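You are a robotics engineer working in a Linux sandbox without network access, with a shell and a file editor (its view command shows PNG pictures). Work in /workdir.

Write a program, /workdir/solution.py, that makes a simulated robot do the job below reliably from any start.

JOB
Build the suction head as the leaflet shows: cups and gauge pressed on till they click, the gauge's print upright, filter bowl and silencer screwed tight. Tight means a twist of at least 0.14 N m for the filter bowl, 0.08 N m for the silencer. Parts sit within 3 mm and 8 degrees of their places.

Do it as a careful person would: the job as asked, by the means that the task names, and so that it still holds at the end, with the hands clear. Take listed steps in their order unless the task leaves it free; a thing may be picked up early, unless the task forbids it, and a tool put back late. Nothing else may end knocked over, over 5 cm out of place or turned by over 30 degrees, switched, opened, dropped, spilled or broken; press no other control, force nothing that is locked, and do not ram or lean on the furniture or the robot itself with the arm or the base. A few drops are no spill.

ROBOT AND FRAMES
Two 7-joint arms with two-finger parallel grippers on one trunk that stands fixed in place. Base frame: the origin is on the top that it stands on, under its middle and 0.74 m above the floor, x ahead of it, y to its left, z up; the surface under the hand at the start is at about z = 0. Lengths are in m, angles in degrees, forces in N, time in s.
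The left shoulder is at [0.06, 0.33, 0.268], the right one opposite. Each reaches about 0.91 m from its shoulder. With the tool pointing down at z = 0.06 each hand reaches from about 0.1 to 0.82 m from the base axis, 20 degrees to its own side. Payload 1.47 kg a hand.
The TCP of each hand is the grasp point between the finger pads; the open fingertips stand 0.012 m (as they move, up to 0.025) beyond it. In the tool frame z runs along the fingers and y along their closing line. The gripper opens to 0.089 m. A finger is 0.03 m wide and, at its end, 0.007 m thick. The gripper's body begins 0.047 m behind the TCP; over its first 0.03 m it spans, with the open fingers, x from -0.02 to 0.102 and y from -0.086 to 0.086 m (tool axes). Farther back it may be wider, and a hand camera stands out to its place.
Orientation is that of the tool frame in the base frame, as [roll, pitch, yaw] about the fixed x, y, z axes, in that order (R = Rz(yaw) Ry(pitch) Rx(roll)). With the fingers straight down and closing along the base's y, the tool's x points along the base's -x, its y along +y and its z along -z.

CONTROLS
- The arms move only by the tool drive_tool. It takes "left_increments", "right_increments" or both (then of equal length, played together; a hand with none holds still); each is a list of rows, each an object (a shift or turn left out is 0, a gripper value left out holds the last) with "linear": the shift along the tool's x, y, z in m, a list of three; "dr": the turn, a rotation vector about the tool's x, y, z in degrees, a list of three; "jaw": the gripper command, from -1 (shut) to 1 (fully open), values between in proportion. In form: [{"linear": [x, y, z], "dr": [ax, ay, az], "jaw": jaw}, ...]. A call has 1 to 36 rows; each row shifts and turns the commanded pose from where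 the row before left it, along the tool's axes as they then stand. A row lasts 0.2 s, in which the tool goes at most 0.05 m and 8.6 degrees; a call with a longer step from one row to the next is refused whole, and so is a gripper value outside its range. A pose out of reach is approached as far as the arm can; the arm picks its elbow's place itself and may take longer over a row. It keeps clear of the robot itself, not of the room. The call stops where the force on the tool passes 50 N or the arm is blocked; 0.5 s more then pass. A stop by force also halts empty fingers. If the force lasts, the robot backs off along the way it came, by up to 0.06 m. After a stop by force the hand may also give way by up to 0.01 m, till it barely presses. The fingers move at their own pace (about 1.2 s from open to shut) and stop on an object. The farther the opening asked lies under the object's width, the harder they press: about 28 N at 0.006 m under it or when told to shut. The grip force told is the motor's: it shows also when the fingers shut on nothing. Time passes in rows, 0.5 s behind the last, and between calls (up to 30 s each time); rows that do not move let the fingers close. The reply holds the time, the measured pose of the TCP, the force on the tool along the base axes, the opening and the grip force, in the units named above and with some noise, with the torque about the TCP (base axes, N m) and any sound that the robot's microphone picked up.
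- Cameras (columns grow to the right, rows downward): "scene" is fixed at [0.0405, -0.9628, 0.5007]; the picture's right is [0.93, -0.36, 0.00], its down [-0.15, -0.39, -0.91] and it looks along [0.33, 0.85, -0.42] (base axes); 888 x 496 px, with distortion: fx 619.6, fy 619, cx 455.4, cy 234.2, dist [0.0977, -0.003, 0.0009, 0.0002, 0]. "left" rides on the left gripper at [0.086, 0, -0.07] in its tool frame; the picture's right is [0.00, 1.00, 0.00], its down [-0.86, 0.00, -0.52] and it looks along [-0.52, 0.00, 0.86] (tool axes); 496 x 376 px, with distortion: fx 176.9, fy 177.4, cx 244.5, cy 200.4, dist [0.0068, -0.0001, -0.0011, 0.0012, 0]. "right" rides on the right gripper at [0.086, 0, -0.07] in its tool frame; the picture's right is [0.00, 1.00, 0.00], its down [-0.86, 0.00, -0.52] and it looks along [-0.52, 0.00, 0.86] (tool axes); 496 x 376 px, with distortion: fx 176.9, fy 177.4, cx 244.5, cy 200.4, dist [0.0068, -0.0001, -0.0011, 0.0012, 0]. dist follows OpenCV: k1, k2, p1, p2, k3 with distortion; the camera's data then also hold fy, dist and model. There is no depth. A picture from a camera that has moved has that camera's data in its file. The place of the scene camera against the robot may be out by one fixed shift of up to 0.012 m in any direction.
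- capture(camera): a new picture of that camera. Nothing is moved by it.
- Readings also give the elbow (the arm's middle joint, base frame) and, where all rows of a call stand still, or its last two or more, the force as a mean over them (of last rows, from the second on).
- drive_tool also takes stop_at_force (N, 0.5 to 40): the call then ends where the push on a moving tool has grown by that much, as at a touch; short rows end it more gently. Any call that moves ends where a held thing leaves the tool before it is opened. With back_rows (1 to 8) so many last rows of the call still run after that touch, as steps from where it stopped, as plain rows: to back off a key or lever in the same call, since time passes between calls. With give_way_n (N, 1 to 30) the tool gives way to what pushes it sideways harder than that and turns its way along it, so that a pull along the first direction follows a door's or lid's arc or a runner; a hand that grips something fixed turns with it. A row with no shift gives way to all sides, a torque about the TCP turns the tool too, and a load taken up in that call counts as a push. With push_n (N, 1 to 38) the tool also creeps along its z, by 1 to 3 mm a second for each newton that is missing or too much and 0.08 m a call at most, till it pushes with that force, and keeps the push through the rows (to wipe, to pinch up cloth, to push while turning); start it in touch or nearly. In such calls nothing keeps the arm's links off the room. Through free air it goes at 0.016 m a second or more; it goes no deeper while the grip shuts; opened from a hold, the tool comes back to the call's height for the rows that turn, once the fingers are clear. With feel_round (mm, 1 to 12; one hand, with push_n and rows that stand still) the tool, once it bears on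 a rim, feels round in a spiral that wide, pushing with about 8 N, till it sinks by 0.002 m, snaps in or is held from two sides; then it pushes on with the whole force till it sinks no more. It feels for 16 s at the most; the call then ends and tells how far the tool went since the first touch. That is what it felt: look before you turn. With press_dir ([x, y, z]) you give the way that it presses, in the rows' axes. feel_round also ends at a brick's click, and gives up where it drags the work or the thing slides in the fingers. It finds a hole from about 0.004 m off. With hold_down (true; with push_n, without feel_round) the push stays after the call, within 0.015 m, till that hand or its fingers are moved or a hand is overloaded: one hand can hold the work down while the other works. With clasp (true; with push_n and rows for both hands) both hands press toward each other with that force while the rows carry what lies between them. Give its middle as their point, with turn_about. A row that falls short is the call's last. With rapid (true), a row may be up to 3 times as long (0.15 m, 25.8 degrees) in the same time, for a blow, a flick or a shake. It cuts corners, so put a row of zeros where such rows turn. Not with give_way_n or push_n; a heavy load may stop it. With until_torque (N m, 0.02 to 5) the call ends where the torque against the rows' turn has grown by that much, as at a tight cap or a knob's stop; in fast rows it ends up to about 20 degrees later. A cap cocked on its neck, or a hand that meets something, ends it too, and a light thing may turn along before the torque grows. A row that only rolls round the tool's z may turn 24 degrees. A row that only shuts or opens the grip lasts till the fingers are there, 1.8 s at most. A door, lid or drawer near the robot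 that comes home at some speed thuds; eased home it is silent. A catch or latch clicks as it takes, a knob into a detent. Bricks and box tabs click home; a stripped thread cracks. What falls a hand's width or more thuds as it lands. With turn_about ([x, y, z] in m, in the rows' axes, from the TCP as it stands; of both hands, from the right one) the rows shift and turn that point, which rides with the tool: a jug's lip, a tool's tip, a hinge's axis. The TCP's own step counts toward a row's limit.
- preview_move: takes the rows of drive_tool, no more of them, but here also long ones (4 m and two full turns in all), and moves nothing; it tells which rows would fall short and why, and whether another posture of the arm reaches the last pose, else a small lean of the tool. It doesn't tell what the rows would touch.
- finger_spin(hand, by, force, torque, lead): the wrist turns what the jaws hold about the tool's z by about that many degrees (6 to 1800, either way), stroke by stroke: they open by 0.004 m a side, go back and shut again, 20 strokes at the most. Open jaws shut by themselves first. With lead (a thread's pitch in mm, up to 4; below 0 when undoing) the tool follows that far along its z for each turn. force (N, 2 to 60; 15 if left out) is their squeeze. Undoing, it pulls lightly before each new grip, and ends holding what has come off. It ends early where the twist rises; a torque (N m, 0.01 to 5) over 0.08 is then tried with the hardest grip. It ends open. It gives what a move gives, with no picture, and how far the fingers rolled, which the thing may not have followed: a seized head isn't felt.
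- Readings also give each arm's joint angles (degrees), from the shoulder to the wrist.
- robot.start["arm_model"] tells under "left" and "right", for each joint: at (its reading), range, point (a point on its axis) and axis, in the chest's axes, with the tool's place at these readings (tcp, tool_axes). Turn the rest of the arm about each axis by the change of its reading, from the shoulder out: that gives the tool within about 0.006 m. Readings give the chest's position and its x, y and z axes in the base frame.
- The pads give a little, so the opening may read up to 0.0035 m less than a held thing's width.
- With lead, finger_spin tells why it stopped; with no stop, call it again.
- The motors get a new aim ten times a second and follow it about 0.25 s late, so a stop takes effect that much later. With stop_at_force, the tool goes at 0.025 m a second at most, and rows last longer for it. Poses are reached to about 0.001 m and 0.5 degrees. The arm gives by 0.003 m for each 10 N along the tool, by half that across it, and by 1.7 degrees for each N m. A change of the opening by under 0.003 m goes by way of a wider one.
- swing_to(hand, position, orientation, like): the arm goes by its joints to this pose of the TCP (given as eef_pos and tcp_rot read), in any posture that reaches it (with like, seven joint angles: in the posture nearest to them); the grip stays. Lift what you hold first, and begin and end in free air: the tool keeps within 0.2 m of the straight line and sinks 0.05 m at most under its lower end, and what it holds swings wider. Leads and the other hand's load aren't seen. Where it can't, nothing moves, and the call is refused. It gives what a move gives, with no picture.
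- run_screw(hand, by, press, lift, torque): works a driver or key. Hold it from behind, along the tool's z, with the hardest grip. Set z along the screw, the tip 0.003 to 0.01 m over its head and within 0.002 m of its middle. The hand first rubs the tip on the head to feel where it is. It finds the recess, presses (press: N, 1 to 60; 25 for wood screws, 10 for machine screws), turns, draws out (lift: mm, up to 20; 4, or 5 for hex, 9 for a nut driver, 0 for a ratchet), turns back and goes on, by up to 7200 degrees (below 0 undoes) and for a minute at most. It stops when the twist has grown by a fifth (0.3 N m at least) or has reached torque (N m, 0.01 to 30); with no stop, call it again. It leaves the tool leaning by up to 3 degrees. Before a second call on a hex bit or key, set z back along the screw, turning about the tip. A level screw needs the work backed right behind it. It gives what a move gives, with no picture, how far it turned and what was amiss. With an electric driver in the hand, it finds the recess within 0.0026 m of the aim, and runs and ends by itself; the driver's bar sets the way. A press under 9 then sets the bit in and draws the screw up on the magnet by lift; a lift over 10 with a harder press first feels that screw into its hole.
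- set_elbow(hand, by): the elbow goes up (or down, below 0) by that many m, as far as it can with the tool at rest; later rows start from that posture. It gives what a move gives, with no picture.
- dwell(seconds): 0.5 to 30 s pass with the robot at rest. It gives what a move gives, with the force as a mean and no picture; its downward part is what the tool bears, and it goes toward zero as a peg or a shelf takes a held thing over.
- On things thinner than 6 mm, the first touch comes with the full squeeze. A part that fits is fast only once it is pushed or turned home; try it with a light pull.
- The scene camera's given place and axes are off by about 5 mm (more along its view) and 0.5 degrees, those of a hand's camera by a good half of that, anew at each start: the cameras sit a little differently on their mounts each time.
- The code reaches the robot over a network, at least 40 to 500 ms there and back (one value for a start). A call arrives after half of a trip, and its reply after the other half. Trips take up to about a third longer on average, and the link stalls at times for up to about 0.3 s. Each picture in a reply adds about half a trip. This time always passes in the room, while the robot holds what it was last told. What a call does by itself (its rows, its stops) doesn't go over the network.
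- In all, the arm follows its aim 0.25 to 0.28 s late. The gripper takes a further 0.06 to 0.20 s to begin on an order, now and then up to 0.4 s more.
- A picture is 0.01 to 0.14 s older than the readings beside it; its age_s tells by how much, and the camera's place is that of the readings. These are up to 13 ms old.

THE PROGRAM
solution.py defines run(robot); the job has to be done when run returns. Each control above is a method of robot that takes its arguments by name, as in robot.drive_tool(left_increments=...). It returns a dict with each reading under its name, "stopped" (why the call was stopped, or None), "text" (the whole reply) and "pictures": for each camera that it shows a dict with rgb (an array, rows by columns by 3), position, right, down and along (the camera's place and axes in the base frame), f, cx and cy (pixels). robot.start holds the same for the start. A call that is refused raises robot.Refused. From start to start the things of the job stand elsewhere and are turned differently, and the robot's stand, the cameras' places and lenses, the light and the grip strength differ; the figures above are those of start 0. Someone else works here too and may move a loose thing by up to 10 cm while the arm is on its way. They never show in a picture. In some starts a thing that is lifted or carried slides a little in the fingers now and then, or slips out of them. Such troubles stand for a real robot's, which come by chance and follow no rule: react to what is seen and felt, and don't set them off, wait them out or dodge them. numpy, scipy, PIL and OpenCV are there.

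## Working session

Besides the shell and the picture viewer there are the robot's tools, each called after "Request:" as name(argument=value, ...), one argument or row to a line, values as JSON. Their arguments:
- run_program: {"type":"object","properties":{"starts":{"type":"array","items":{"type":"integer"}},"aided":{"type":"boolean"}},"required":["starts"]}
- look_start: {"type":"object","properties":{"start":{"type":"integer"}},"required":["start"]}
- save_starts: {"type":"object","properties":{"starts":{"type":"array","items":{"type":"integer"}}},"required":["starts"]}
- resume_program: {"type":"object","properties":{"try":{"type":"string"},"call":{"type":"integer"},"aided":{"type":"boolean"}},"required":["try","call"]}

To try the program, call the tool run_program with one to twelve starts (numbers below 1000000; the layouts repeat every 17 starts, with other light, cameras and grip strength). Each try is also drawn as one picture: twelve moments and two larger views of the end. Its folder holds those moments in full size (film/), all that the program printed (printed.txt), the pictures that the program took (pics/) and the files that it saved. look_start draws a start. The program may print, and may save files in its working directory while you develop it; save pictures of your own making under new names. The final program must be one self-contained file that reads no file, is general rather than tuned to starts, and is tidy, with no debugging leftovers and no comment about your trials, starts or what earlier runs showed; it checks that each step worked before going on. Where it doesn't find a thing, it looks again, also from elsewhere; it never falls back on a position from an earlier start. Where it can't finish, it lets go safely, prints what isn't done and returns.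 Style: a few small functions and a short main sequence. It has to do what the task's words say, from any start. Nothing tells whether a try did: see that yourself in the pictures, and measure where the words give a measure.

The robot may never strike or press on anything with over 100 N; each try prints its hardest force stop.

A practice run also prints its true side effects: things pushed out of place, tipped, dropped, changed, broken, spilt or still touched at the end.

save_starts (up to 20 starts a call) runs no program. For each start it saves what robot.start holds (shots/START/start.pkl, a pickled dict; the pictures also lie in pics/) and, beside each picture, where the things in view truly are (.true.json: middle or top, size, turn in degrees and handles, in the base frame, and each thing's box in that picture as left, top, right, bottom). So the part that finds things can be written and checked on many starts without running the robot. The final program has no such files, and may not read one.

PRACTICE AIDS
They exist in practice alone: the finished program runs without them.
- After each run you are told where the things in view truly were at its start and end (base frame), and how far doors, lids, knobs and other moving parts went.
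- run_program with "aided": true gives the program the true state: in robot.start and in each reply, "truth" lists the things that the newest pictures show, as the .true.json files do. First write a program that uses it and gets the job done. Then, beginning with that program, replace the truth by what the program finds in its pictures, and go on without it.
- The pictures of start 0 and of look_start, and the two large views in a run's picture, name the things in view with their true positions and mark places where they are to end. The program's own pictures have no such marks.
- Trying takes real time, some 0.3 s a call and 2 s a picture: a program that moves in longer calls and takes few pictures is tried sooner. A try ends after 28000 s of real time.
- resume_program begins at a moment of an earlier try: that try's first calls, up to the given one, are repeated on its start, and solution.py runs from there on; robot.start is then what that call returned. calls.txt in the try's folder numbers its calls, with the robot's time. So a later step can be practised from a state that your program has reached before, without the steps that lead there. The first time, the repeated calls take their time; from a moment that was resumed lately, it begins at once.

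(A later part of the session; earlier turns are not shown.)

View /workdir/view/s.png

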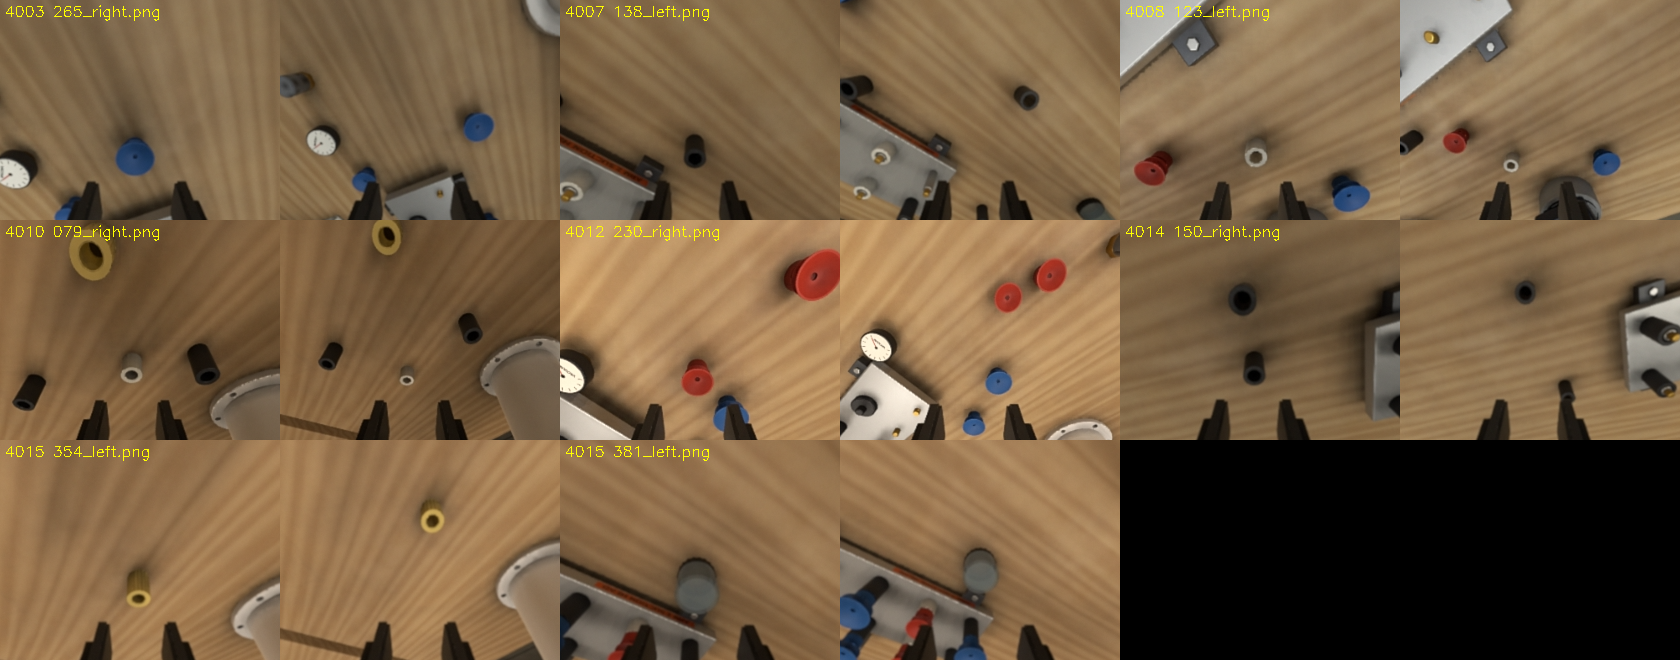

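Request:
run_program(
  starts=[51723,118904,207351,333338,402117,561209,640035,715562,808081,873404,930017,999998],
)

```text
start 51723: the program ran to its end; ended at 842 s after 412 calls; force stops 0; side effects: none; picture: runs/028_start51723/film.png
truly, at the start (base frame, m): long spacer sleeve middle [0.268, 0.209, 0.019], turned 161.0 degrees; long spacer sleeve middle [0.276, 0.417, 0.019], turned 160.0 degrees; short spacer sleeve middle [0.475, 0.359, 0.012], turned 146.0 degrees; short spacer sleeve middle [0.266, 0.046, 0.012], turned 23.0 degrees; long spacer sleeve middle [0.338, 0.376, 0.019], turned 87.0 degrees; long spacer sleeve middle [0.266, 0.317, 0.019], turned 115.0 degrees; filter element middle [0.477, 0.074, 0.017], turned -3.0 degrees; large suction cup middle [0.17, 0.105, 0.015], turned 130.0 degrees; large suction cup middle [0.383, -0.291, 0.015], turned -170.0 degrees; large suction cup middle [0.106, -0.146, 0.015], turned 54.0 degrees; large suction cup middle [0.417, -0.211, 0.015], turned 77.0 degrees; small suction cup middle [0.512, -0.052, 0.015], turned 163.0 degrees; small suction cup middle [0.498, -0.182, 0.015], turned 45.0 degrees; filter bowl middle [0.606, 0.341, 0.026], turned 165.0 degrees; silencer middle [0.268, -0.206, 0.023], turned -42.0 degrees; vacuum gauge middle [0.425, -0.132, 0.015], turned -93.0 degrees
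truly, at the end (base frame, m): long spacer sleeve middle [0.405, 0.119, 0.053], turned 178.0 degrees; long spacer sleeve middle [0.335, 0.252, 0.053], turned 90.0 degrees; short spacer sleeve middle [0.335, 0.186, 0.046], turned 82.0 degrees; short spacer sleeve middle [0.405, 0.185, 0.046], turned -19.0 degrees; long spacer sleeve middle [0.335, 0.119, 0.053], turned 49.0 degrees; long spacer sleeve middle [0.405, 0.252, 0.053], turned 122.0 degrees; filter element middle [0.398, 0.049, 0.061], turned 15.0 degrees; large suction cup middle [0.405, 0.252, 0.087], turned 152.0 degrees; large suction cup middle [0.335, 0.118, 0.087], turned -58.0 degrees; large suction cup middle [0.335, 0.252, 0.087], turned -179.0 degrees; large suction cup middle [0.405, 0.118, 0.087], turned 147.0 degrees; small suction cup middle [0.405, 0.185, 0.073], turned -165.0 degrees; small suction cup middle [0.335, 0.185, 0.073], turned 128.0 degrees; filter bowl middle [0.398, 0.048, 0.061], turned -41.0 degrees; silencer middle [0.338, 0.002, 0.057], turned 7.0 degrees; vacuum gauge middle [0.335, 0.06, 0.049], turned -91.0 degrees
Trying the large cup again: the part can't be mounted as it is held.
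The suction head is built.

start 118904: the program ran to its end; ended at 1079 s after 440 calls; force stops 0; side effects: none; picture: runs/028_start118904/film.png
truly, at the start (base frame, m): long spacer sleeve middle [0.416, 0.025, 0.019], turned 172.0 degrees; long spacer sleeve middle [0.307, 0.113, 0.019], turned -110.0 degrees; short spacer sleeve middle [0.325, 0.164, 0.012], turned 79.0 degrees; short spacer sleeve middle [0.124, -0.102, 0.012], turned 10.0 degrees; long spacer sleeve middle [0.394, 0.099, 0.019], turned 95.0 degrees; long spacer sleeve middle [0.378, 0.303, 0.019], turned 107.0 degrees; filter element middle [0.411, 0.163, 0.017], turned -36.0 degrees; large suction cup middle [0.524, -0.306, 0.015], turned 178.0 degrees; large suction cup middle [0.274, -0.261, 0.015], turned -153.0 degrees; large suction cup middle [0.185, -0.107, 0.015], turned -14.0 degrees; large suction cup middle [0.041, -0.207, 0.015], turned 2.0 degrees; small suction cup middle [0.229, -0.515, 0.015], turned -2.0 degrees; small suction cup middle [0.084, -0.031, 0.015], turned 162.0 degrees; filter bowl middle [0.115, 0.117, 0.026], turned -77.0 degrees; silencer middle [0.37, -0.062, 0.023], turned 30.0 degrees; vacuum gauge middle [0.328, -0.384, 0.015], turned 123.0 degrees
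truly, at the end (base frame, m): long spacer sleeve middle [0.305, 0.052, 0.053], turned -163.0 degrees; long spacer sleeve middle [0.235, 0.052, 0.053], turned -99.0 degrees; short spacer sleeve middle [0.235, -0.015, 0.046], turned 47.0 degrees; short spacer sleeve middle [0.305, -0.015, 0.046], turned 82.0 degrees; long spacer sleeve middle [0.305, -0.082, 0.053], turned 106.0 degrees; long spacer sleeve middle [0.235, -0.082, 0.053], turned 45.0 degrees; filter element middle [0.298, -0.152, 0.061], turned -39.0 degrees; large suction cup middle [0.305, -0.082, 0.087], turned -95.0 degrees; large suction cup middle [0.305, 0.052, 0.087], turned -113.0 degrees; large suction cup middle [0.235, 0.052, 0.087], turned 5.0 degrees; large suction cup middle [0.235, -0.082, 0.087], turned -118.0 degrees; small suction cup middle [0.235, -0.015, 0.073], turned -179.0 degrees; small suction cup middle [0.305, -0.015, 0.073], turned 118.0 degrees; filter bowl middle [0.298, -0.152, 0.061], turned 87.0 degrees; silencer middle [0.238, -0.198, 0.057], turned 56.0 degrees; vacuum gauge middle [0.235, -0.14, 0.049], turned -90.0 degrees
Trying the short sleeve again: the fingers didn't get the part.
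Trying the short sleeve again: the part can't be mounted as it is held.
Trying the small cup again: the part can't be mounted as it is held.
Trying the large cup again: the part can't be mounted as it is held.
The suction head is built.

start 207351: the program ran to its end; ended at 774 s after 364 calls; force stops 0; side effects: none; picture: runs/028_start207351/film.png
truly, at the start (base frame, m): long spacer sleeve middle [0.391, -0.081, 0.019], turned -94.0 degrees; long spacer sleeve middle [0.483, -0.022, 0.019], turned 153.0 degrees; short spacer sleeve middle [0.276, -0.046, 0.012], turned 51.0 degrees; short spacer sleeve middle [0.158, -0.018, 0.012], turned 9.0 degrees; long spacer sleeve middle [0.348, 0.045, 0.019], turned -10.0 degrees; long spacer sleeve middle [0.417, -0.01, 0.019], turned -43.0 degrees; filter element middle [0.104, 0.033, 0.017], turned 24.0 degrees; large suction cup middle [0.481, -0.638, 0.015], turned -153.0 degrees; large suction cup middle [0.228, -0.568, 0.015], turned 40.0 degrees; large suction cup middle [0.507, -0.395, 0.015], turned -29.0 degrees; small suction cup middle [0.28, -0.319, 0.015], turned -96.0 degrees; small suction cup middle [0.443, -0.754, 0.015], turned 112.0 degrees; filter bowl middle [0.457, -0.259, 0.026], turned 160.0 degrees; silencer middle [0.407, -0.448, 0.023], turned -116.0 degrees; vacuum gauge middle [0.209, -0.28, 0.015], turned 153.0 degrees; leaflet middle [0.664, -0.223, 0.133], turned -91.0 degrees
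truly, at the end (base frame, m): long spacer sleeve middle [0.405, -0.148, 0.053], turned -121.0 degrees; long spacer sleeve middle [0.335, -0.282, 0.053], turned 85.0 degrees; short spacer sleeve middle [0.335, -0.215, 0.046], turned 47.0 degrees; short spacer sleeve middle [0.405, -0.215, 0.046], turned -113.0 degrees; long spacer sleeve middle [0.405, -0.281, 0.053], turned -75.0 degrees; long spacer sleeve middle [0.335, -0.147, 0.053], turned -37.0 degrees; filter element middle [0.398, -0.352, 0.061], turned -123.0 degrees; large suction cup middle [0.405, -0.148, 0.087], turned -47.0 degrees; large suction cup middle [0.335, -0.282, 0.087], turned -61.0 degrees; large suction cup middle [0.335, -0.148, 0.087], turned -161.0 degrees; large suction cup middle [0.405, -0.282, 0.087], turned -29.0 degrees; small suction cup middle [0.405, -0.215, 0.073], turned -65.0 degrees; small suction cup middle [0.335, -0.215, 0.073], turned -176.0 degrees; filter bowl middle [0.398, -0.352, 0.061], turned -64.0 degrees; silencer middle [0.338, -0.398, 0.057], turned -96.0 degrees; vacuum gauge middle [0.335, -0.34, 0.049], turned -90.0 degrees
Trying the long sleeve again: the fingers didn't get the part.
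Trying the gauge again: the part can't be mounted as it is held.
The suction head is built.

start 333338: the program ran to its end; ended at 797 s after 372 calls; force stops 0; side effects: none; picture: runs/028_start333338/film.png
truly, at the start (base frame, m): long spacer sleeve middle [0.391, -0.081, 0.019], turned -94.0 degrees; long spacer sleeve middle [0.483, -0.022, 0.019], turned 153.0 degrees; short spacer sleeve middle [0.276, -0.046, 0.012], turned 51.0 degrees; short spacer sleeve middle [0.158, -0.018, 0.012], turned 9.0 degrees; long spacer sleeve middle [0.348, 0.045, 0.019], turned -10.0 degrees; long spacer sleeve middle [0.417, -0.01, 0.019], turned -43.0 degrees; filter element middle [0.104, 0.033, 0.017], turned 24.0 degrees; large suction cup middle [0.154, -0.521, 0.015], turned 134.0 degrees; large suction cup middle [0.481, -0.638, 0.015], turned -153.0 degrees; large suction cup middle [0.228, -0.568, 0.015], turned 40.0 degrees; large suction cup middle [0.507, -0.395, 0.015], turned -29.0 degrees; small suction cup middle [0.28, -0.319, 0.015], turned -96.0 degrees; small suction cup middle [0.443, -0.754, 0.015], turned 112.0 degrees; filter bowl middle [0.457, -0.259, 0.026], turned 160.0 degrees; silencer middle [0.407, -0.448, 0.023], turned -116.0 degrees; vacuum gauge middle [0.209, -0.28, 0.015], turned 153.0 degrees
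truly, at the end (base frame, m): long spacer sleeve middle [0.405, -0.148, 0.053], turned -128.0 degrees; long spacer sleeve middle [0.335, -0.281, 0.053], turned 173.0 degrees; short spacer sleeve middle [0.335, -0.215, 0.046], turned 50.0 degrees; short spacer sleeve middle [0.405, -0.215, 0.046], turned -90.0 degrees; long spacer sleeve middle [0.335, -0.148, 0.053], turned 0.0 degrees; long spacer sleeve middle [0.405, -0.281, 0.053], turned -100.0 degrees; filter element middle [0.398, -0.352, 0.061], turned -139.0 degrees; large suction cup middle [0.405, -0.148, 0.087], turned -61.0 degrees; large suction cup middle [0.335, -0.282, 0.087], turned -166.0 degrees; large suction cup middle [0.335, -0.148, 0.087], turned 129.0 degrees; large suction cup middle [0.405, -0.282, 0.087], turned 2.0 degrees; small suction cup middle [0.405, -0.215, 0.073], turned -65.0 degrees; small suction cup middle [0.335, -0.215, 0.073], turned -85.0 degrees; filter bowl middle [0.398, -0.352, 0.061], turned -63.0 degrees; silencer middle [0.338, -0.398, 0.057], turned -95.0 degrees; vacuum gauge middle [0.335, -0.34, 0.049], turned -89.0 degrees
Trying the gauge again: the part can't be mounted as it is held.
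The suction head is built.

start 402117: the program ran to its end; ended at 867 s after 388 calls; force stops 0; side effects: none; picture: runs/028_start402117/film.png
truly, at the start (base frame, m): long spacer sleeve middle [0.503, 0.324, 0.019], turned -76.0 degrees; long spacer sleeve middle [0.212, 0.432, 0.019], turned 70.0 degrees; short spacer sleeve middle [0.492, 0.421, 0.012], turned -55.0 degrees; short spacer sleeve middle [0.333, 0.385, 0.012], turned -155.0 degrees; long spacer sleeve middle [0.206, 0.389, 0.019], turned 69.0 degrees; long spacer sleeve middle [0.438, 0.314, 0.019], turned 111.0 degrees; filter element middle [0.392, 0.206, 0.017], turned -52.0 degrees; large suction cup middle [0.266, -0.042, 0.015], turned -26.0 degrees; large suction cup middle [0.256, -0.161, 0.015], turned -18.0 degrees; large suction cup middle [0.589, -0.327, 0.015], turned 86.0 degrees; large suction cup middle [0.242, -0.284, 0.015], turned 45.0 degrees; small suction cup middle [0.517, -0.087, 0.015], turned 87.0 degrees; small suction cup middle [0.271, -0.358, 0.015], turned 6.0 degrees; filter bowl middle [0.588, 0.337, 0.026], turned -103.0 degrees; silencer middle [0.518, 0.126, 0.023], turned 8.0 degrees; vacuum gauge middle [0.145, -0.004, 0.015], turned 52.0 degrees
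truly, at the end (base frame, m): long spacer sleeve middle [0.335, 0.018, 0.053], turned -110.0 degrees; long spacer sleeve middle [0.405, 0.152, 0.053], turned 62.0 degrees; short spacer sleeve middle [0.335, 0.085, 0.046], turned -140.0 degrees; short spacer sleeve middle [0.405, 0.085, 0.046], turned 114.0 degrees; long spacer sleeve middle [0.335, 0.152, 0.053], turned 61.0 degrees; long spacer sleeve middle [0.405, 0.018, 0.053], turned 43.0 degrees; filter element middle [0.398, -0.052, 0.061], turned -52.0 degrees; large suction cup middle [0.405, 0.018, 0.087], turned -50.0 degrees; large suction cup middle [0.405, 0.152, 0.087], turned -35.0 degrees; large suction cup middle [0.335, 0.018, 0.087], turned -163.0 degrees; large suction cup middle [0.335, 0.152, 0.087], turned 106.0 degrees; small suction cup middle [0.405, 0.085, 0.073], turned 80.0 degrees; small suction cup middle [0.335, 0.085, 0.073], turned 41.0 degrees; filter bowl middle [0.398, -0.052, 0.061], turned 102.0 degrees; silencer middle [0.338, -0.098, 0.057], turned -71.0 degrees; vacuum gauge middle [0.335, -0.04, 0.049], turned -90.0 degrees
Trying the long sleeve again: the part can't be mounted as it is held.
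Trying the long sleeve again: the part isn't as it was seen before.
Trying the large cup again: the part can't be mounted as it is held.
The suction head is built.

start 561209: the program ran to its end; ended at 1118 s after 473 calls; force stops 0; side effects: none; picture: runs/028_start561209/film.png
truly, at the start (base frame, m): long spacer sleeve middle [0.43, 0.177, 0.019], turned 69.0 degrees; long spacer sleeve middle [0.349, 0.344, 0.019], turned -37.0 degrees; short spacer sleeve middle [0.275, 0.278, 0.012], turned -148.0 degrees; short spacer sleeve middle [0.153, 0.092, 0.012], turned 50.0 degrees; long spacer sleeve middle [0.219, 0.269, 0.019], turned -88.0 degrees; long spacer sleeve middle [0.358, 0.221, 0.019], turned -26.0 degrees; large suction cup middle [0.072, 0.114, 0.015], turned -31.0 degrees; large suction cup middle [0.103, -0.144, 0.015], turned 82.0 degrees; large suction cup middle [0.385, 0.09, 0.015], turned 104.0 degrees; large suction cup middle [0.269, -0.285, 0.015], turned 99.0 degrees; small suction cup middle [0.242, -0.128, 0.015], turned -27.0 degrees; small suction cup middle [0.396, -0.021, 0.015], turned -93.0 degrees; filter bowl middle [0.105, 0.42, 0.026], turned -142.0 degrees; silencer middle [0.152, -0.192, 0.023], turned 73.0 degrees; vacuum gauge middle [0.443, -0.236, 0.015], turned -89.0 degrees; leaflet middle [0.564, 0.066, 0.133], turned -91.0 degrees
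truly, at the end (base frame, m): long spacer sleeve middle [0.304, 0.068, 0.053], turned 89.0 degrees; short spacer sleeve middle [0.235, 0.135, 0.046], turned -163.0 degrees; short spacer sleeve middle [0.305, 0.136, 0.046], turned 20.0 degrees; long spacer sleeve middle [0.305, 0.202, 0.053], turned -85.0 degrees; long spacer sleeve middle [0.235, 0.202, 0.053], turned -21.0 degrees; filter element middle [0.298, -0.002, 0.061], turned 51.0 degrees; large suction cup middle [0.305, 0.202, 0.087], turned -2.0 degrees; large suction cup middle [0.305, 0.068, 0.087], turned 120.0 degrees; large suction cup middle [0.235, 0.202, 0.087], turned 133.0 degrees; large suction cup middle [0.235, 0.068, 0.087], turned 55.0 degrees; small suction cup middle [0.235, 0.135, 0.073], turned 38.0 degrees; small suction cup middle [0.305, 0.135, 0.073], turned -55.0 degrees; filter bowl middle [0.298, -0.002, 0.061], turned -81.0 degrees; silencer middle [0.238, -0.048, 0.057], turned 58.0 degrees; vacuum gauge middle [0.235, 0.01, 0.049], turned -90.0 degrees; leaflet middle [0.564, 0.066, 0.133], turned -91.0 degrees
Trying the long sleeve again: the part can't be mounted as it is held.
Trying the large cup again: the part can't be mounted as it is held.
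Trying the filter element again: the part can't be mounted as it is held.
Trying the filter bowl again: the part can't be mounted as it is held.
Trying the silencer again: the part can't be mounted as it is held.
Trying the gauge again: the fingers met something.
The suction head is built.

start 640035: the program ran to its end; ended at 918 s after 414 calls; force stops 0; side effects: none; picture: runs/028_start640035/film.png
truly, at the start (base frame, m): long spacer sleeve middle [0.391, -0.082, 0.019], turned -94.0 degrees; long spacer sleeve middle [0.483, -0.022, 0.019], turned 153.0 degrees; short spacer sleeve middle [0.276, -0.046, 0.012], turned 51.0 degrees; short spacer sleeve middle [0.158, -0.018, 0.012], turned 9.0 degrees; long spacer sleeve middle [0.348, 0.045, 0.019], turned -10.0 degrees; long spacer sleeve middle [0.417, -0.01, 0.019], turned -43.0 degrees; filter element middle [0.104, 0.033, 0.017], turned 24.0 degrees; large suction cup middle [0.154, -0.521, 0.015], turned 134.0 degrees; large suction cup middle [0.481, -0.638, 0.015], turned -153.0 degrees; large suction cup middle [0.228, -0.569, 0.015], turned 40.0 degrees; large suction cup middle [0.507, -0.395, 0.015], turned -29.0 degrees; small suction cup middle [0.28, -0.319, 0.015], turned -96.0 degrees; small suction cup middle [0.442, -0.754, 0.015], turned 112.0 degrees; filter bowl middle [0.457, -0.259, 0.026], turned 160.0 degrees; silencer middle [0.407, -0.448, 0.023], turned -116.0 degrees; vacuum gauge middle [0.208, -0.28, 0.015], turned 153.0 degrees
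truly, at the end (base frame, m): long spacer sleeve middle [0.404, -0.148, 0.053], turned -122.0 degrees; long spacer sleeve middle [0.335, -0.282, 0.053], turned 143.0 degrees; short spacer sleeve middle [0.335, -0.215, 0.046], turned 51.0 degrees; short spacer sleeve middle [0.405, -0.215, 0.046], turned -59.0 degrees; long spacer sleeve middle [0.336, -0.148, 0.053], turned -14.0 degrees; long spacer sleeve middle [0.405, -0.282, 0.053], turned -80.0 degrees; filter element middle [0.398, -0.352, 0.061], turned -49.0 degrees; large suction cup middle [0.405, -0.148, 0.087], turned -59.0 degrees; large suction cup middle [0.405, -0.282, 0.087], turned -64.0 degrees; large suction cup middle [0.335, -0.282, 0.087], turned 22.0 degrees; large suction cup middle [0.335, -0.148, 0.087], turned 28.0 degrees; small suction cup middle [0.405, -0.215, 0.073], turned -52.0 degrees; small suction cup middle [0.335, -0.215, 0.073], turned -146.0 degrees; filter bowl middle [0.398, -0.352, 0.061], turned -64.0 degrees; silencer middle [0.338, -0.398, 0.057], turned -96.0 degrees; vacuum gauge middle [0.335, -0.34, 0.049], turned -89.0 degrees
Trying the large cup again: the part slipped out of the fingers.
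Trying the large cup again: the part can't be mounted as it is held.
Trying the large cup again: the part can't be mounted as it is held.
Trying the gauge again: the part can't be mounted as it is held.
The suction head is built.

start 715562: the program ran to its end; ended at 878 s after 415 calls; force stops 0; side effects: none; picture: runs/028_start715562/film.png
truly, at the start (base frame, m): long spacer sleeve middle [0.332, 0.437, 0.019], turned 38.0 degrees; long spacer sleeve middle [0.43, 0.234, 0.019], turned 120.0 degrees; short spacer sleeve middle [0.43, 0.331, 0.012], turned -110.0 degrees; short spacer sleeve middle [0.246, 0.353, 0.012], turned -62.0 degrees; long spacer sleeve middle [0.3, 0.079, 0.019], turned 97.0 degrees; long spacer sleeve middle [0.192, 0.308, 0.019], turned 176.0 degrees; filter element middle [0.315, 0.275, 0.017], turned -66.0 degrees; large suction cup middle [0.492, -0.108, 0.015], turned -128.0 degrees; large suction cup middle [0.259, -0.048, 0.015], turned 160.0 degrees; large suction cup middle [0.416, -0.274, 0.015], turned -20.0 degrees; large suction cup middle [0.171, -0.105, 0.015], turned -135.0 degrees; small suction cup middle [0.344, -0.199, 0.015], turned -20.0 degrees; small suction cup middle [0.265, -0.414, 0.015], turned 156.0 degrees; filter bowl middle [0.499, 0.329, 0.026], turned 38.0 degrees; silencer middle [0.53, -0.367, 0.023], turned 164.0 degrees; vacuum gauge middle [0.621, -0.299, 0.015], turned 37.0 degrees
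truly, at the end (base frame, m): long spacer sleeve middle [0.335, 0.152, 0.053], turned 12.0 degrees; long spacer sleeve middle [0.334, 0.018, 0.053], turned 116.0 degrees; short spacer sleeve middle [0.334, 0.085, 0.046], turned 134.0 degrees; short spacer sleeve middle [0.406, 0.085, 0.046], turned -10.0 degrees; long spacer sleeve middle [0.405, 0.019, 0.053], turned 95.0 degrees; long spacer sleeve middle [0.405, 0.152, 0.053], turned 100.0 degrees; filter element middle [0.398, -0.052, 0.061], turned -139.0 degrees; large suction cup middle [0.335, 0.018, 0.087], turned -89.0 degrees; large suction cup middle [0.335, 0.152, 0.087], turned 165.0 degrees; large suction cup middle [0.405, 0.018, 0.087], turned 17.0 degrees; large suction cup middle [0.405, 0.152, 0.087], turned -84.0 degrees; small suction cup middle [0.405, 0.085, 0.073], turned 52.0 degrees; small suction cup middle [0.335, 0.085, 0.073], turned 160.0 degrees; filter bowl middle [0.398, -0.052, 0.061], turned -144.0 degrees; silencer middle [0.338, -0.098, 0.057], turned -106.0 degrees; vacuum gauge middle [0.335, -0.04, 0.049], turned -90.0 degrees
Trying the short sleeve again: the part can't be mounted as it is held.
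Trying the long sleeve again: the part can't be mounted as it is held.
The suction head is built.

start 808081: the program ran to its end; ended at 882 s after 420 calls; force stops 0; side effects: none; picture: runs/028_start808081/film.png
truly, at the start (base frame, m): long spacer sleeve middle [0.278, 0.234, 0.019], turned -120.0 degrees; long spacer sleeve middle [0.325, 0.31, 0.019], turned 167.0 degrees; short spacer sleeve middle [0.179, 0.29, 0.012], turned -5.0 degrees; short spacer sleeve middle [0.22, 0.052, 0.012], turned -111.0 degrees; long spacer sleeve middle [0.507, 0.069, 0.019], turned 32.0 degrees; long spacer sleeve middle [0.41, 0.27, 0.019], turned 35.0 degrees; filter element middle [0.25, 0.378, 0.017], turned 177.0 degrees; large suction cup middle [0.199, -0.167, 0.015], turned -169.0 degrees; large suction cup middle [0.273, -0.171, 0.015], turned 79.0 degrees; large suction cup middle [0.221, -0.036, 0.015], turned -170.0 degrees; large suction cup middle [0.346, -0.273, 0.015], turned -126.0 degrees; small suction cup middle [0.43, -0.169, 0.015], turned 134.0 degrees; small suction cup middle [0.232, -0.261, 0.015], turned -150.0 degrees; filter bowl middle [0.261, 0.12, 0.026], turned 38.0 degrees; silencer middle [0.459, 0.011, 0.023], turned 28.0 degrees; vacuum gauge middle [0.473, -0.271, 0.015], turned 100.0 degrees
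truly, at the end (base frame, m): long spacer sleeve middle [0.335, 0.152, 0.053], turned -138.0 degrees; long spacer sleeve middle [0.404, 0.018, 0.053], turned 170.0 degrees; short spacer sleeve middle [0.335, 0.085, 0.046], turned 0.0 degrees; short spacer sleeve middle [0.405, 0.085, 0.046], turned -100.0 degrees; long spacer sleeve middle [0.405, 0.152, 0.053], turned 64.0 degrees; long spacer sleeve middle [0.336, 0.018, 0.053], turned 41.0 degrees; filter element middle [0.398, -0.052, 0.061], turned -172.0 degrees; large suction cup middle [0.335, 0.152, 0.087], turned 171.0 degrees; large suction cup middle [0.405, 0.018, 0.087], turned 74.0 degrees; large suction cup middle [0.405, 0.152, 0.087], turned -86.0 degrees; large suction cup middle [0.335, 0.018, 0.087], turned -124.0 degrees; small suction cup middle [0.335, 0.085, 0.073], turned 100.0 degrees; small suction cup middle [0.405, 0.085, 0.073], turned -141.0 degrees; filter bowl middle [0.398, -0.052, 0.061], turned -130.0 degrees; silencer middle [0.338, -0.098, 0.057], turned 24.0 degrees; vacuum gauge middle [0.335, -0.04, 0.049], turned -91.0 degrees
Trying the short sleeve again: the part can't be mounted as it is held.
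Trying the small cup again: the part can't be mounted as it is held.
Trying the filter element again: the part can't be mounted as it is held.
The suction head is built.

start 873404: the program ran to its end; ended at 964 s after 446 calls; force stops 0; side effects: none; picture: runs/028_start873404/film.png
truly, at the start (base frame, m): long spacer sleeve middle [0.248, 0.066, 0.019], turned -39.0 degrees; long spacer sleeve middle [0.291, -0.079, 0.019], turned -90.0 degrees; short spacer sleeve middle [0.496, 0.239, 0.012], turned -67.0 degrees; short spacer sleeve middle [0.545, 0.247, 0.012], turned 105.0 degrees; long spacer sleeve middle [0.357, 0.221, 0.019], turned -153.0 degrees; long spacer sleeve middle [0.376, 0.173, 0.019], turned -163.0 degrees; filter element middle [0.486, 0.074, 0.017], turned -167.0 degrees; large suction cup middle [0.347, -0.403, 0.015], turned -173.0 degrees; large suction cup middle [0.119, -0.45, 0.015], turned -72.0 degrees; large suction cup middle [0.21, -0.123, 0.015], turned -115.0 degrees; large suction cup middle [0.429, -0.318, 0.015], turned -170.0 degrees; small suction cup middle [0.476, -0.161, 0.015], turned 14.0 degrees; small suction cup middle [0.164, -0.271, 0.015], turned -79.0 degrees; filter bowl middle [0.256, 0.332, 0.026], turned -60.0 degrees; silencer middle [0.213, -0.434, 0.023], turned 109.0 degrees; vacuum gauge middle [0.34, -0.305, 0.015], turned -159.0 degrees
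truly, at the end (base frame, m): long spacer sleeve middle [0.335, 0.052, 0.053], turned -29.0 degrees; long spacer sleeve middle [0.335, -0.082, 0.053], turned -56.0 degrees; short spacer sleeve middle [0.405, -0.015, 0.046], turned -39.0 degrees; short spacer sleeve middle [0.335, -0.015, 0.046], turned 12.0 degrees; long spacer sleeve middle [0.404, 0.052, 0.053], turned -142.0 degrees; long spacer sleeve middle [0.405, -0.083, 0.053], turned -139.0 degrees; filter element middle [0.398, -0.152, 0.061], turned 147.0 degrees; large suction cup middle [0.335, -0.082, 0.087], turned -117.0 degrees; large suction cup middle [0.405, -0.082, 0.087], turned -62.0 degrees; large suction cup middle [0.405, 0.052, 0.087], turned -128.0 degrees; large suction cup middle [0.335, 0.052, 0.087], turned -117.0 degrees; small suction cup middle [0.335, -0.015, 0.073], turned -18.0 degrees; small suction cup middle [0.405, -0.015, 0.073], turned -30.0 degrees; filter bowl middle [0.398, -0.152, 0.061], turned 178.0 degrees; silencer middle [0.338, -0.198, 0.057], turned 95.0 degrees; vacuum gauge middle [0.335, -0.14, 0.049], turned -89.0 degrees
Trying the short sleeve again: the fingers didn't get the part.
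Trying the small cup again: the part can't be mounted as it is held.
Trying the large cup again: the part can't be mounted as it is held.
Trying the filter bowl again: the part can't be mounted as it is held.
Trying the silencer again: the part can't be mounted as it is held.
The suction head is built.

start 930017: the program ran to its end; ended at 862 s after 411 calls; force stops 0; side effects: none; picture: runs/028_start930017/film.png
truly, at the start (base frame, m): long spacer sleeve middle [0.332, 0.437, 0.019], turned 38.0 degrees; long spacer sleeve middle [0.43, 0.234, 0.019], turned 120.0 degrees; short spacer sleeve middle [0.43, 0.331, 0.012], turned -110.0 degrees; short spacer sleeve middle [0.246, 0.353, 0.012], turned -62.0 degrees; long spacer sleeve middle [0.3, 0.079, 0.019], turned 97.0 degrees; long spacer sleeve middle [0.192, 0.308, 0.019], turned 176.0 degrees; filter element middle [0.315, 0.275, 0.017], turned -66.0 degrees; large suction cup middle [0.492, -0.108, 0.015], turned -128.0 degrees; large suction cup middle [0.259, -0.048, 0.015], turned 160.0 degrees; large suction cup middle [0.416, -0.274, 0.015], turned -20.0 degrees; large suction cup middle [0.171, -0.105, 0.015], turned -135.0 degrees; small suction cup middle [0.344, -0.199, 0.015], turned -20.0 degrees; small suction cup middle [0.265, -0.414, 0.015], turned 156.0 degrees; filter bowl middle [0.499, 0.329, 0.026], turned 38.0 degrees; silencer middle [0.53, -0.367, 0.023], turned 164.0 degrees; vacuum gauge middle [0.621, -0.299, 0.015], turned 37.0 degrees
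truly, at the end (base frame, m): long spacer sleeve middle [0.335, 0.152, 0.053], turned 12.0 degrees; long spacer sleeve middle [0.335, 0.018, 0.053], turned 87.0 degrees; short spacer sleeve middle [0.335, 0.086, 0.046], turned 134.0 degrees; short spacer sleeve middle [0.405, 0.085, 0.046], turned -9.0 degrees; long spacer sleeve middle [0.406, 0.018, 0.053], turned 101.0 degrees; long spacer sleeve middle [0.405, 0.153, 0.053], turned 98.0 degrees; filter element middle [0.398, -0.051, 0.061], turned -109.0 degrees; large suction cup middle [0.335, 0.018, 0.087], turned -74.0 degrees; large suction cup middle [0.335, 0.152, 0.087], turned -165.0 degrees; large suction cup middle [0.405, 0.018, 0.087], turned -14.0 degrees; large suction cup middle [0.405, 0.152, 0.087], turned -144.0 degrees; small suction cup middle [0.405, 0.085, 0.073], turned 52.0 degrees; small suction cup middle [0.335, 0.085, 0.073], turned -49.0 degrees; filter bowl middle [0.398, -0.052, 0.061], turned -130.0 degrees; silencer middle [0.338, -0.098, 0.057], turned -146.0 degrees; vacuum gauge middle [0.335, -0.04, 0.049], turned -90.0 degrees
Trying the short sleeve again: the part can't be mounted as it is held.
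Trying the long sleeve again: the part can't be mounted as it is held.
The suction head is built.

start 999998: the program ran to its end; ended at 976 s after 428 calls; force stops 0; side effects: none; picture: runs/028_start999998/film.png
truly, at the start (base frame, m): long spacer sleeve middle [0.442, -0.008, 0.019], turned 147.0 degrees; long spacer sleeve middle [0.292, -0.238, 0.019], turned 177.0 degrees; short spacer sleeve middle [0.442, -0.169, 0.012], turned -39.0 degrees; short spacer sleeve middle [0.589, 0.19, 0.012], turned 152.0 degrees; long spacer sleeve middle [0.442, 0.212, 0.019], turned -36.0 degrees; long spacer sleeve middle [0.334, 0.143, 0.019], turned -95.0 degrees; filter element middle [0.513, -0.155, 0.017], turned -15.0 degrees; large suction cup middle [0.182, -0.295, 0.015], turned -94.0 degrees; large suction cup middle [0.468, -0.528, 0.015], turned -157.0 degrees; large suction cup middle [0.337, -0.515, 0.015], turned 170.0 degrees; large suction cup middle [0.484, -0.357, 0.015], turned 15.0 degrees; small suction cup middle [0.185, -0.128, 0.015], turned -134.0 degrees; small suction cup middle [0.157, -0.587, 0.015], turned 140.0 degrees; filter bowl middle [0.138, 0.221, 0.026], turned 14.0 degrees; silencer middle [0.406, -0.489, 0.023], turned -20.0 degrees; vacuum gauge middle [0.38, -0.59, 0.015], turned 0.0 degrees
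truly, at the end (base frame, m): long spacer sleeve middle [0.406, -0.182, 0.053], turned 162.0 degrees; long spacer sleeve middle [0.334, -0.182, 0.053], turned -160.0 degrees; short spacer sleeve middle [0.405, -0.115, 0.046], turned -15.0 degrees; short spacer sleeve middle [0.335, -0.116, 0.046], turned 48.0 degrees; long spacer sleeve middle [0.335, -0.048, 0.053], turned -74.0 degrees; long spacer sleeve middle [0.405, -0.048, 0.053], turned -79.0 degrees; filter element middle [0.398, -0.252, 0.061], turned -10.0 degrees; large suction cup middle [0.405, -0.048, 0.087], turned -11.0 degrees; large suction cup middle [0.335, -0.182, 0.087], turned -73.0 degrees; large suction cup middle [0.335, -0.048, 0.087], turned 174.0 degrees; large suction cup middle [0.405, -0.182, 0.087], turned 71.0 degrees; small suction cup middle [0.405, -0.115, 0.073], turned -81.0 degrees; small suction cup middle [0.335, -0.115, 0.073], turned -52.0 degrees; filter bowl middle [0.398, -0.252, 0.061], turned 155.0 degrees; silencer middle [0.338, -0.298, 0.057], turned 41.0 degrees; vacuum gauge middle [0.335, -0.24, 0.049], turned -90.0 degrees
Trying the large cup again: the part can't be mounted as it is held.
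Trying the filter bowl again: the part can't be mounted as it is held.
Trying the gauge again: the fingers didn't get the part.
The suction head is built.
```

```bash
cd /workdir; md5sum solution.py runs/02[678]_start*/solution.py | cut -d' ' -f1 | uniq -c; grep -n -E "open\(|truth|pickle|note\(" solution.py; cat runs/02[678]*/printed.txt | sed 's/.*again: //' | sort | uniq -c; grep -H -E "slipped|met some" runs/02[678]*/printed.txt; python - <<'E'
import glob,cv2,numpy as np
fs=sorted(glob.glob('runs/028_start561209/pics/*.png'))[-8:]
ims=[cv2.imread(f)[:300,28:468].copy() for f in fs]
for f,i in zip(fs,ims): cv2.putText(i,f.split('/')[-1],(4,16),0,0.6,(0,255,255),2)
cv2.imwrite('view/s.png',np.vstack([np.hstack(ims[:4]),np.hstack(ims[4:])]))
E
```

```text
     30 80a2bade57a08947a71229e758c00b22
     29 The suction head is built.
     11 the fingers didn't get the part.
      1 the fingers met something.
      1 the gauge has turned in the fingers.
     74 the part can't be mounted as it is held.
      1 the part doesn't click home.
      1 the part isn't as it was seen before.
      5 the part slipped out of the fingers.
runs/026_start4002/printed.txt:Trying the small cup again: the part slipped out of the fingers.
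runs/026_start4004/printed.txt:Trying the large cup again: the part slipped out of the fingers.
runs/027_start4013/printed.txt:Trying the large cup again: the part slipped out of the fingers.
runs/027_start4015/printed.txt:Trying the filter bowl again: the part slipped out of the fingers.
runs/028_start561209/printed.txt:Trying the gauge again: the fingers met something.
runs/028_start640035/printed.txt:Trying the large cup again: the part slipped out of the fingers.
```

View /workdir/view/s.png

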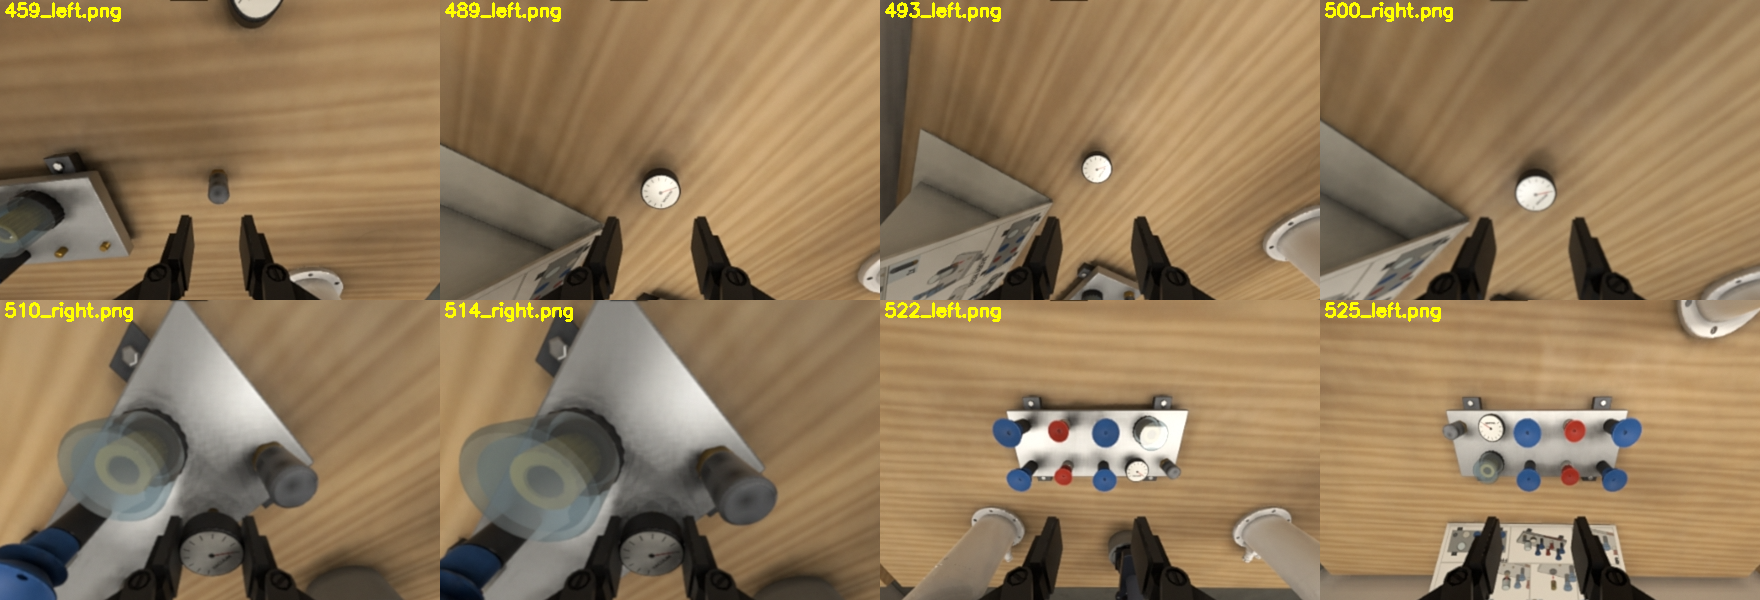

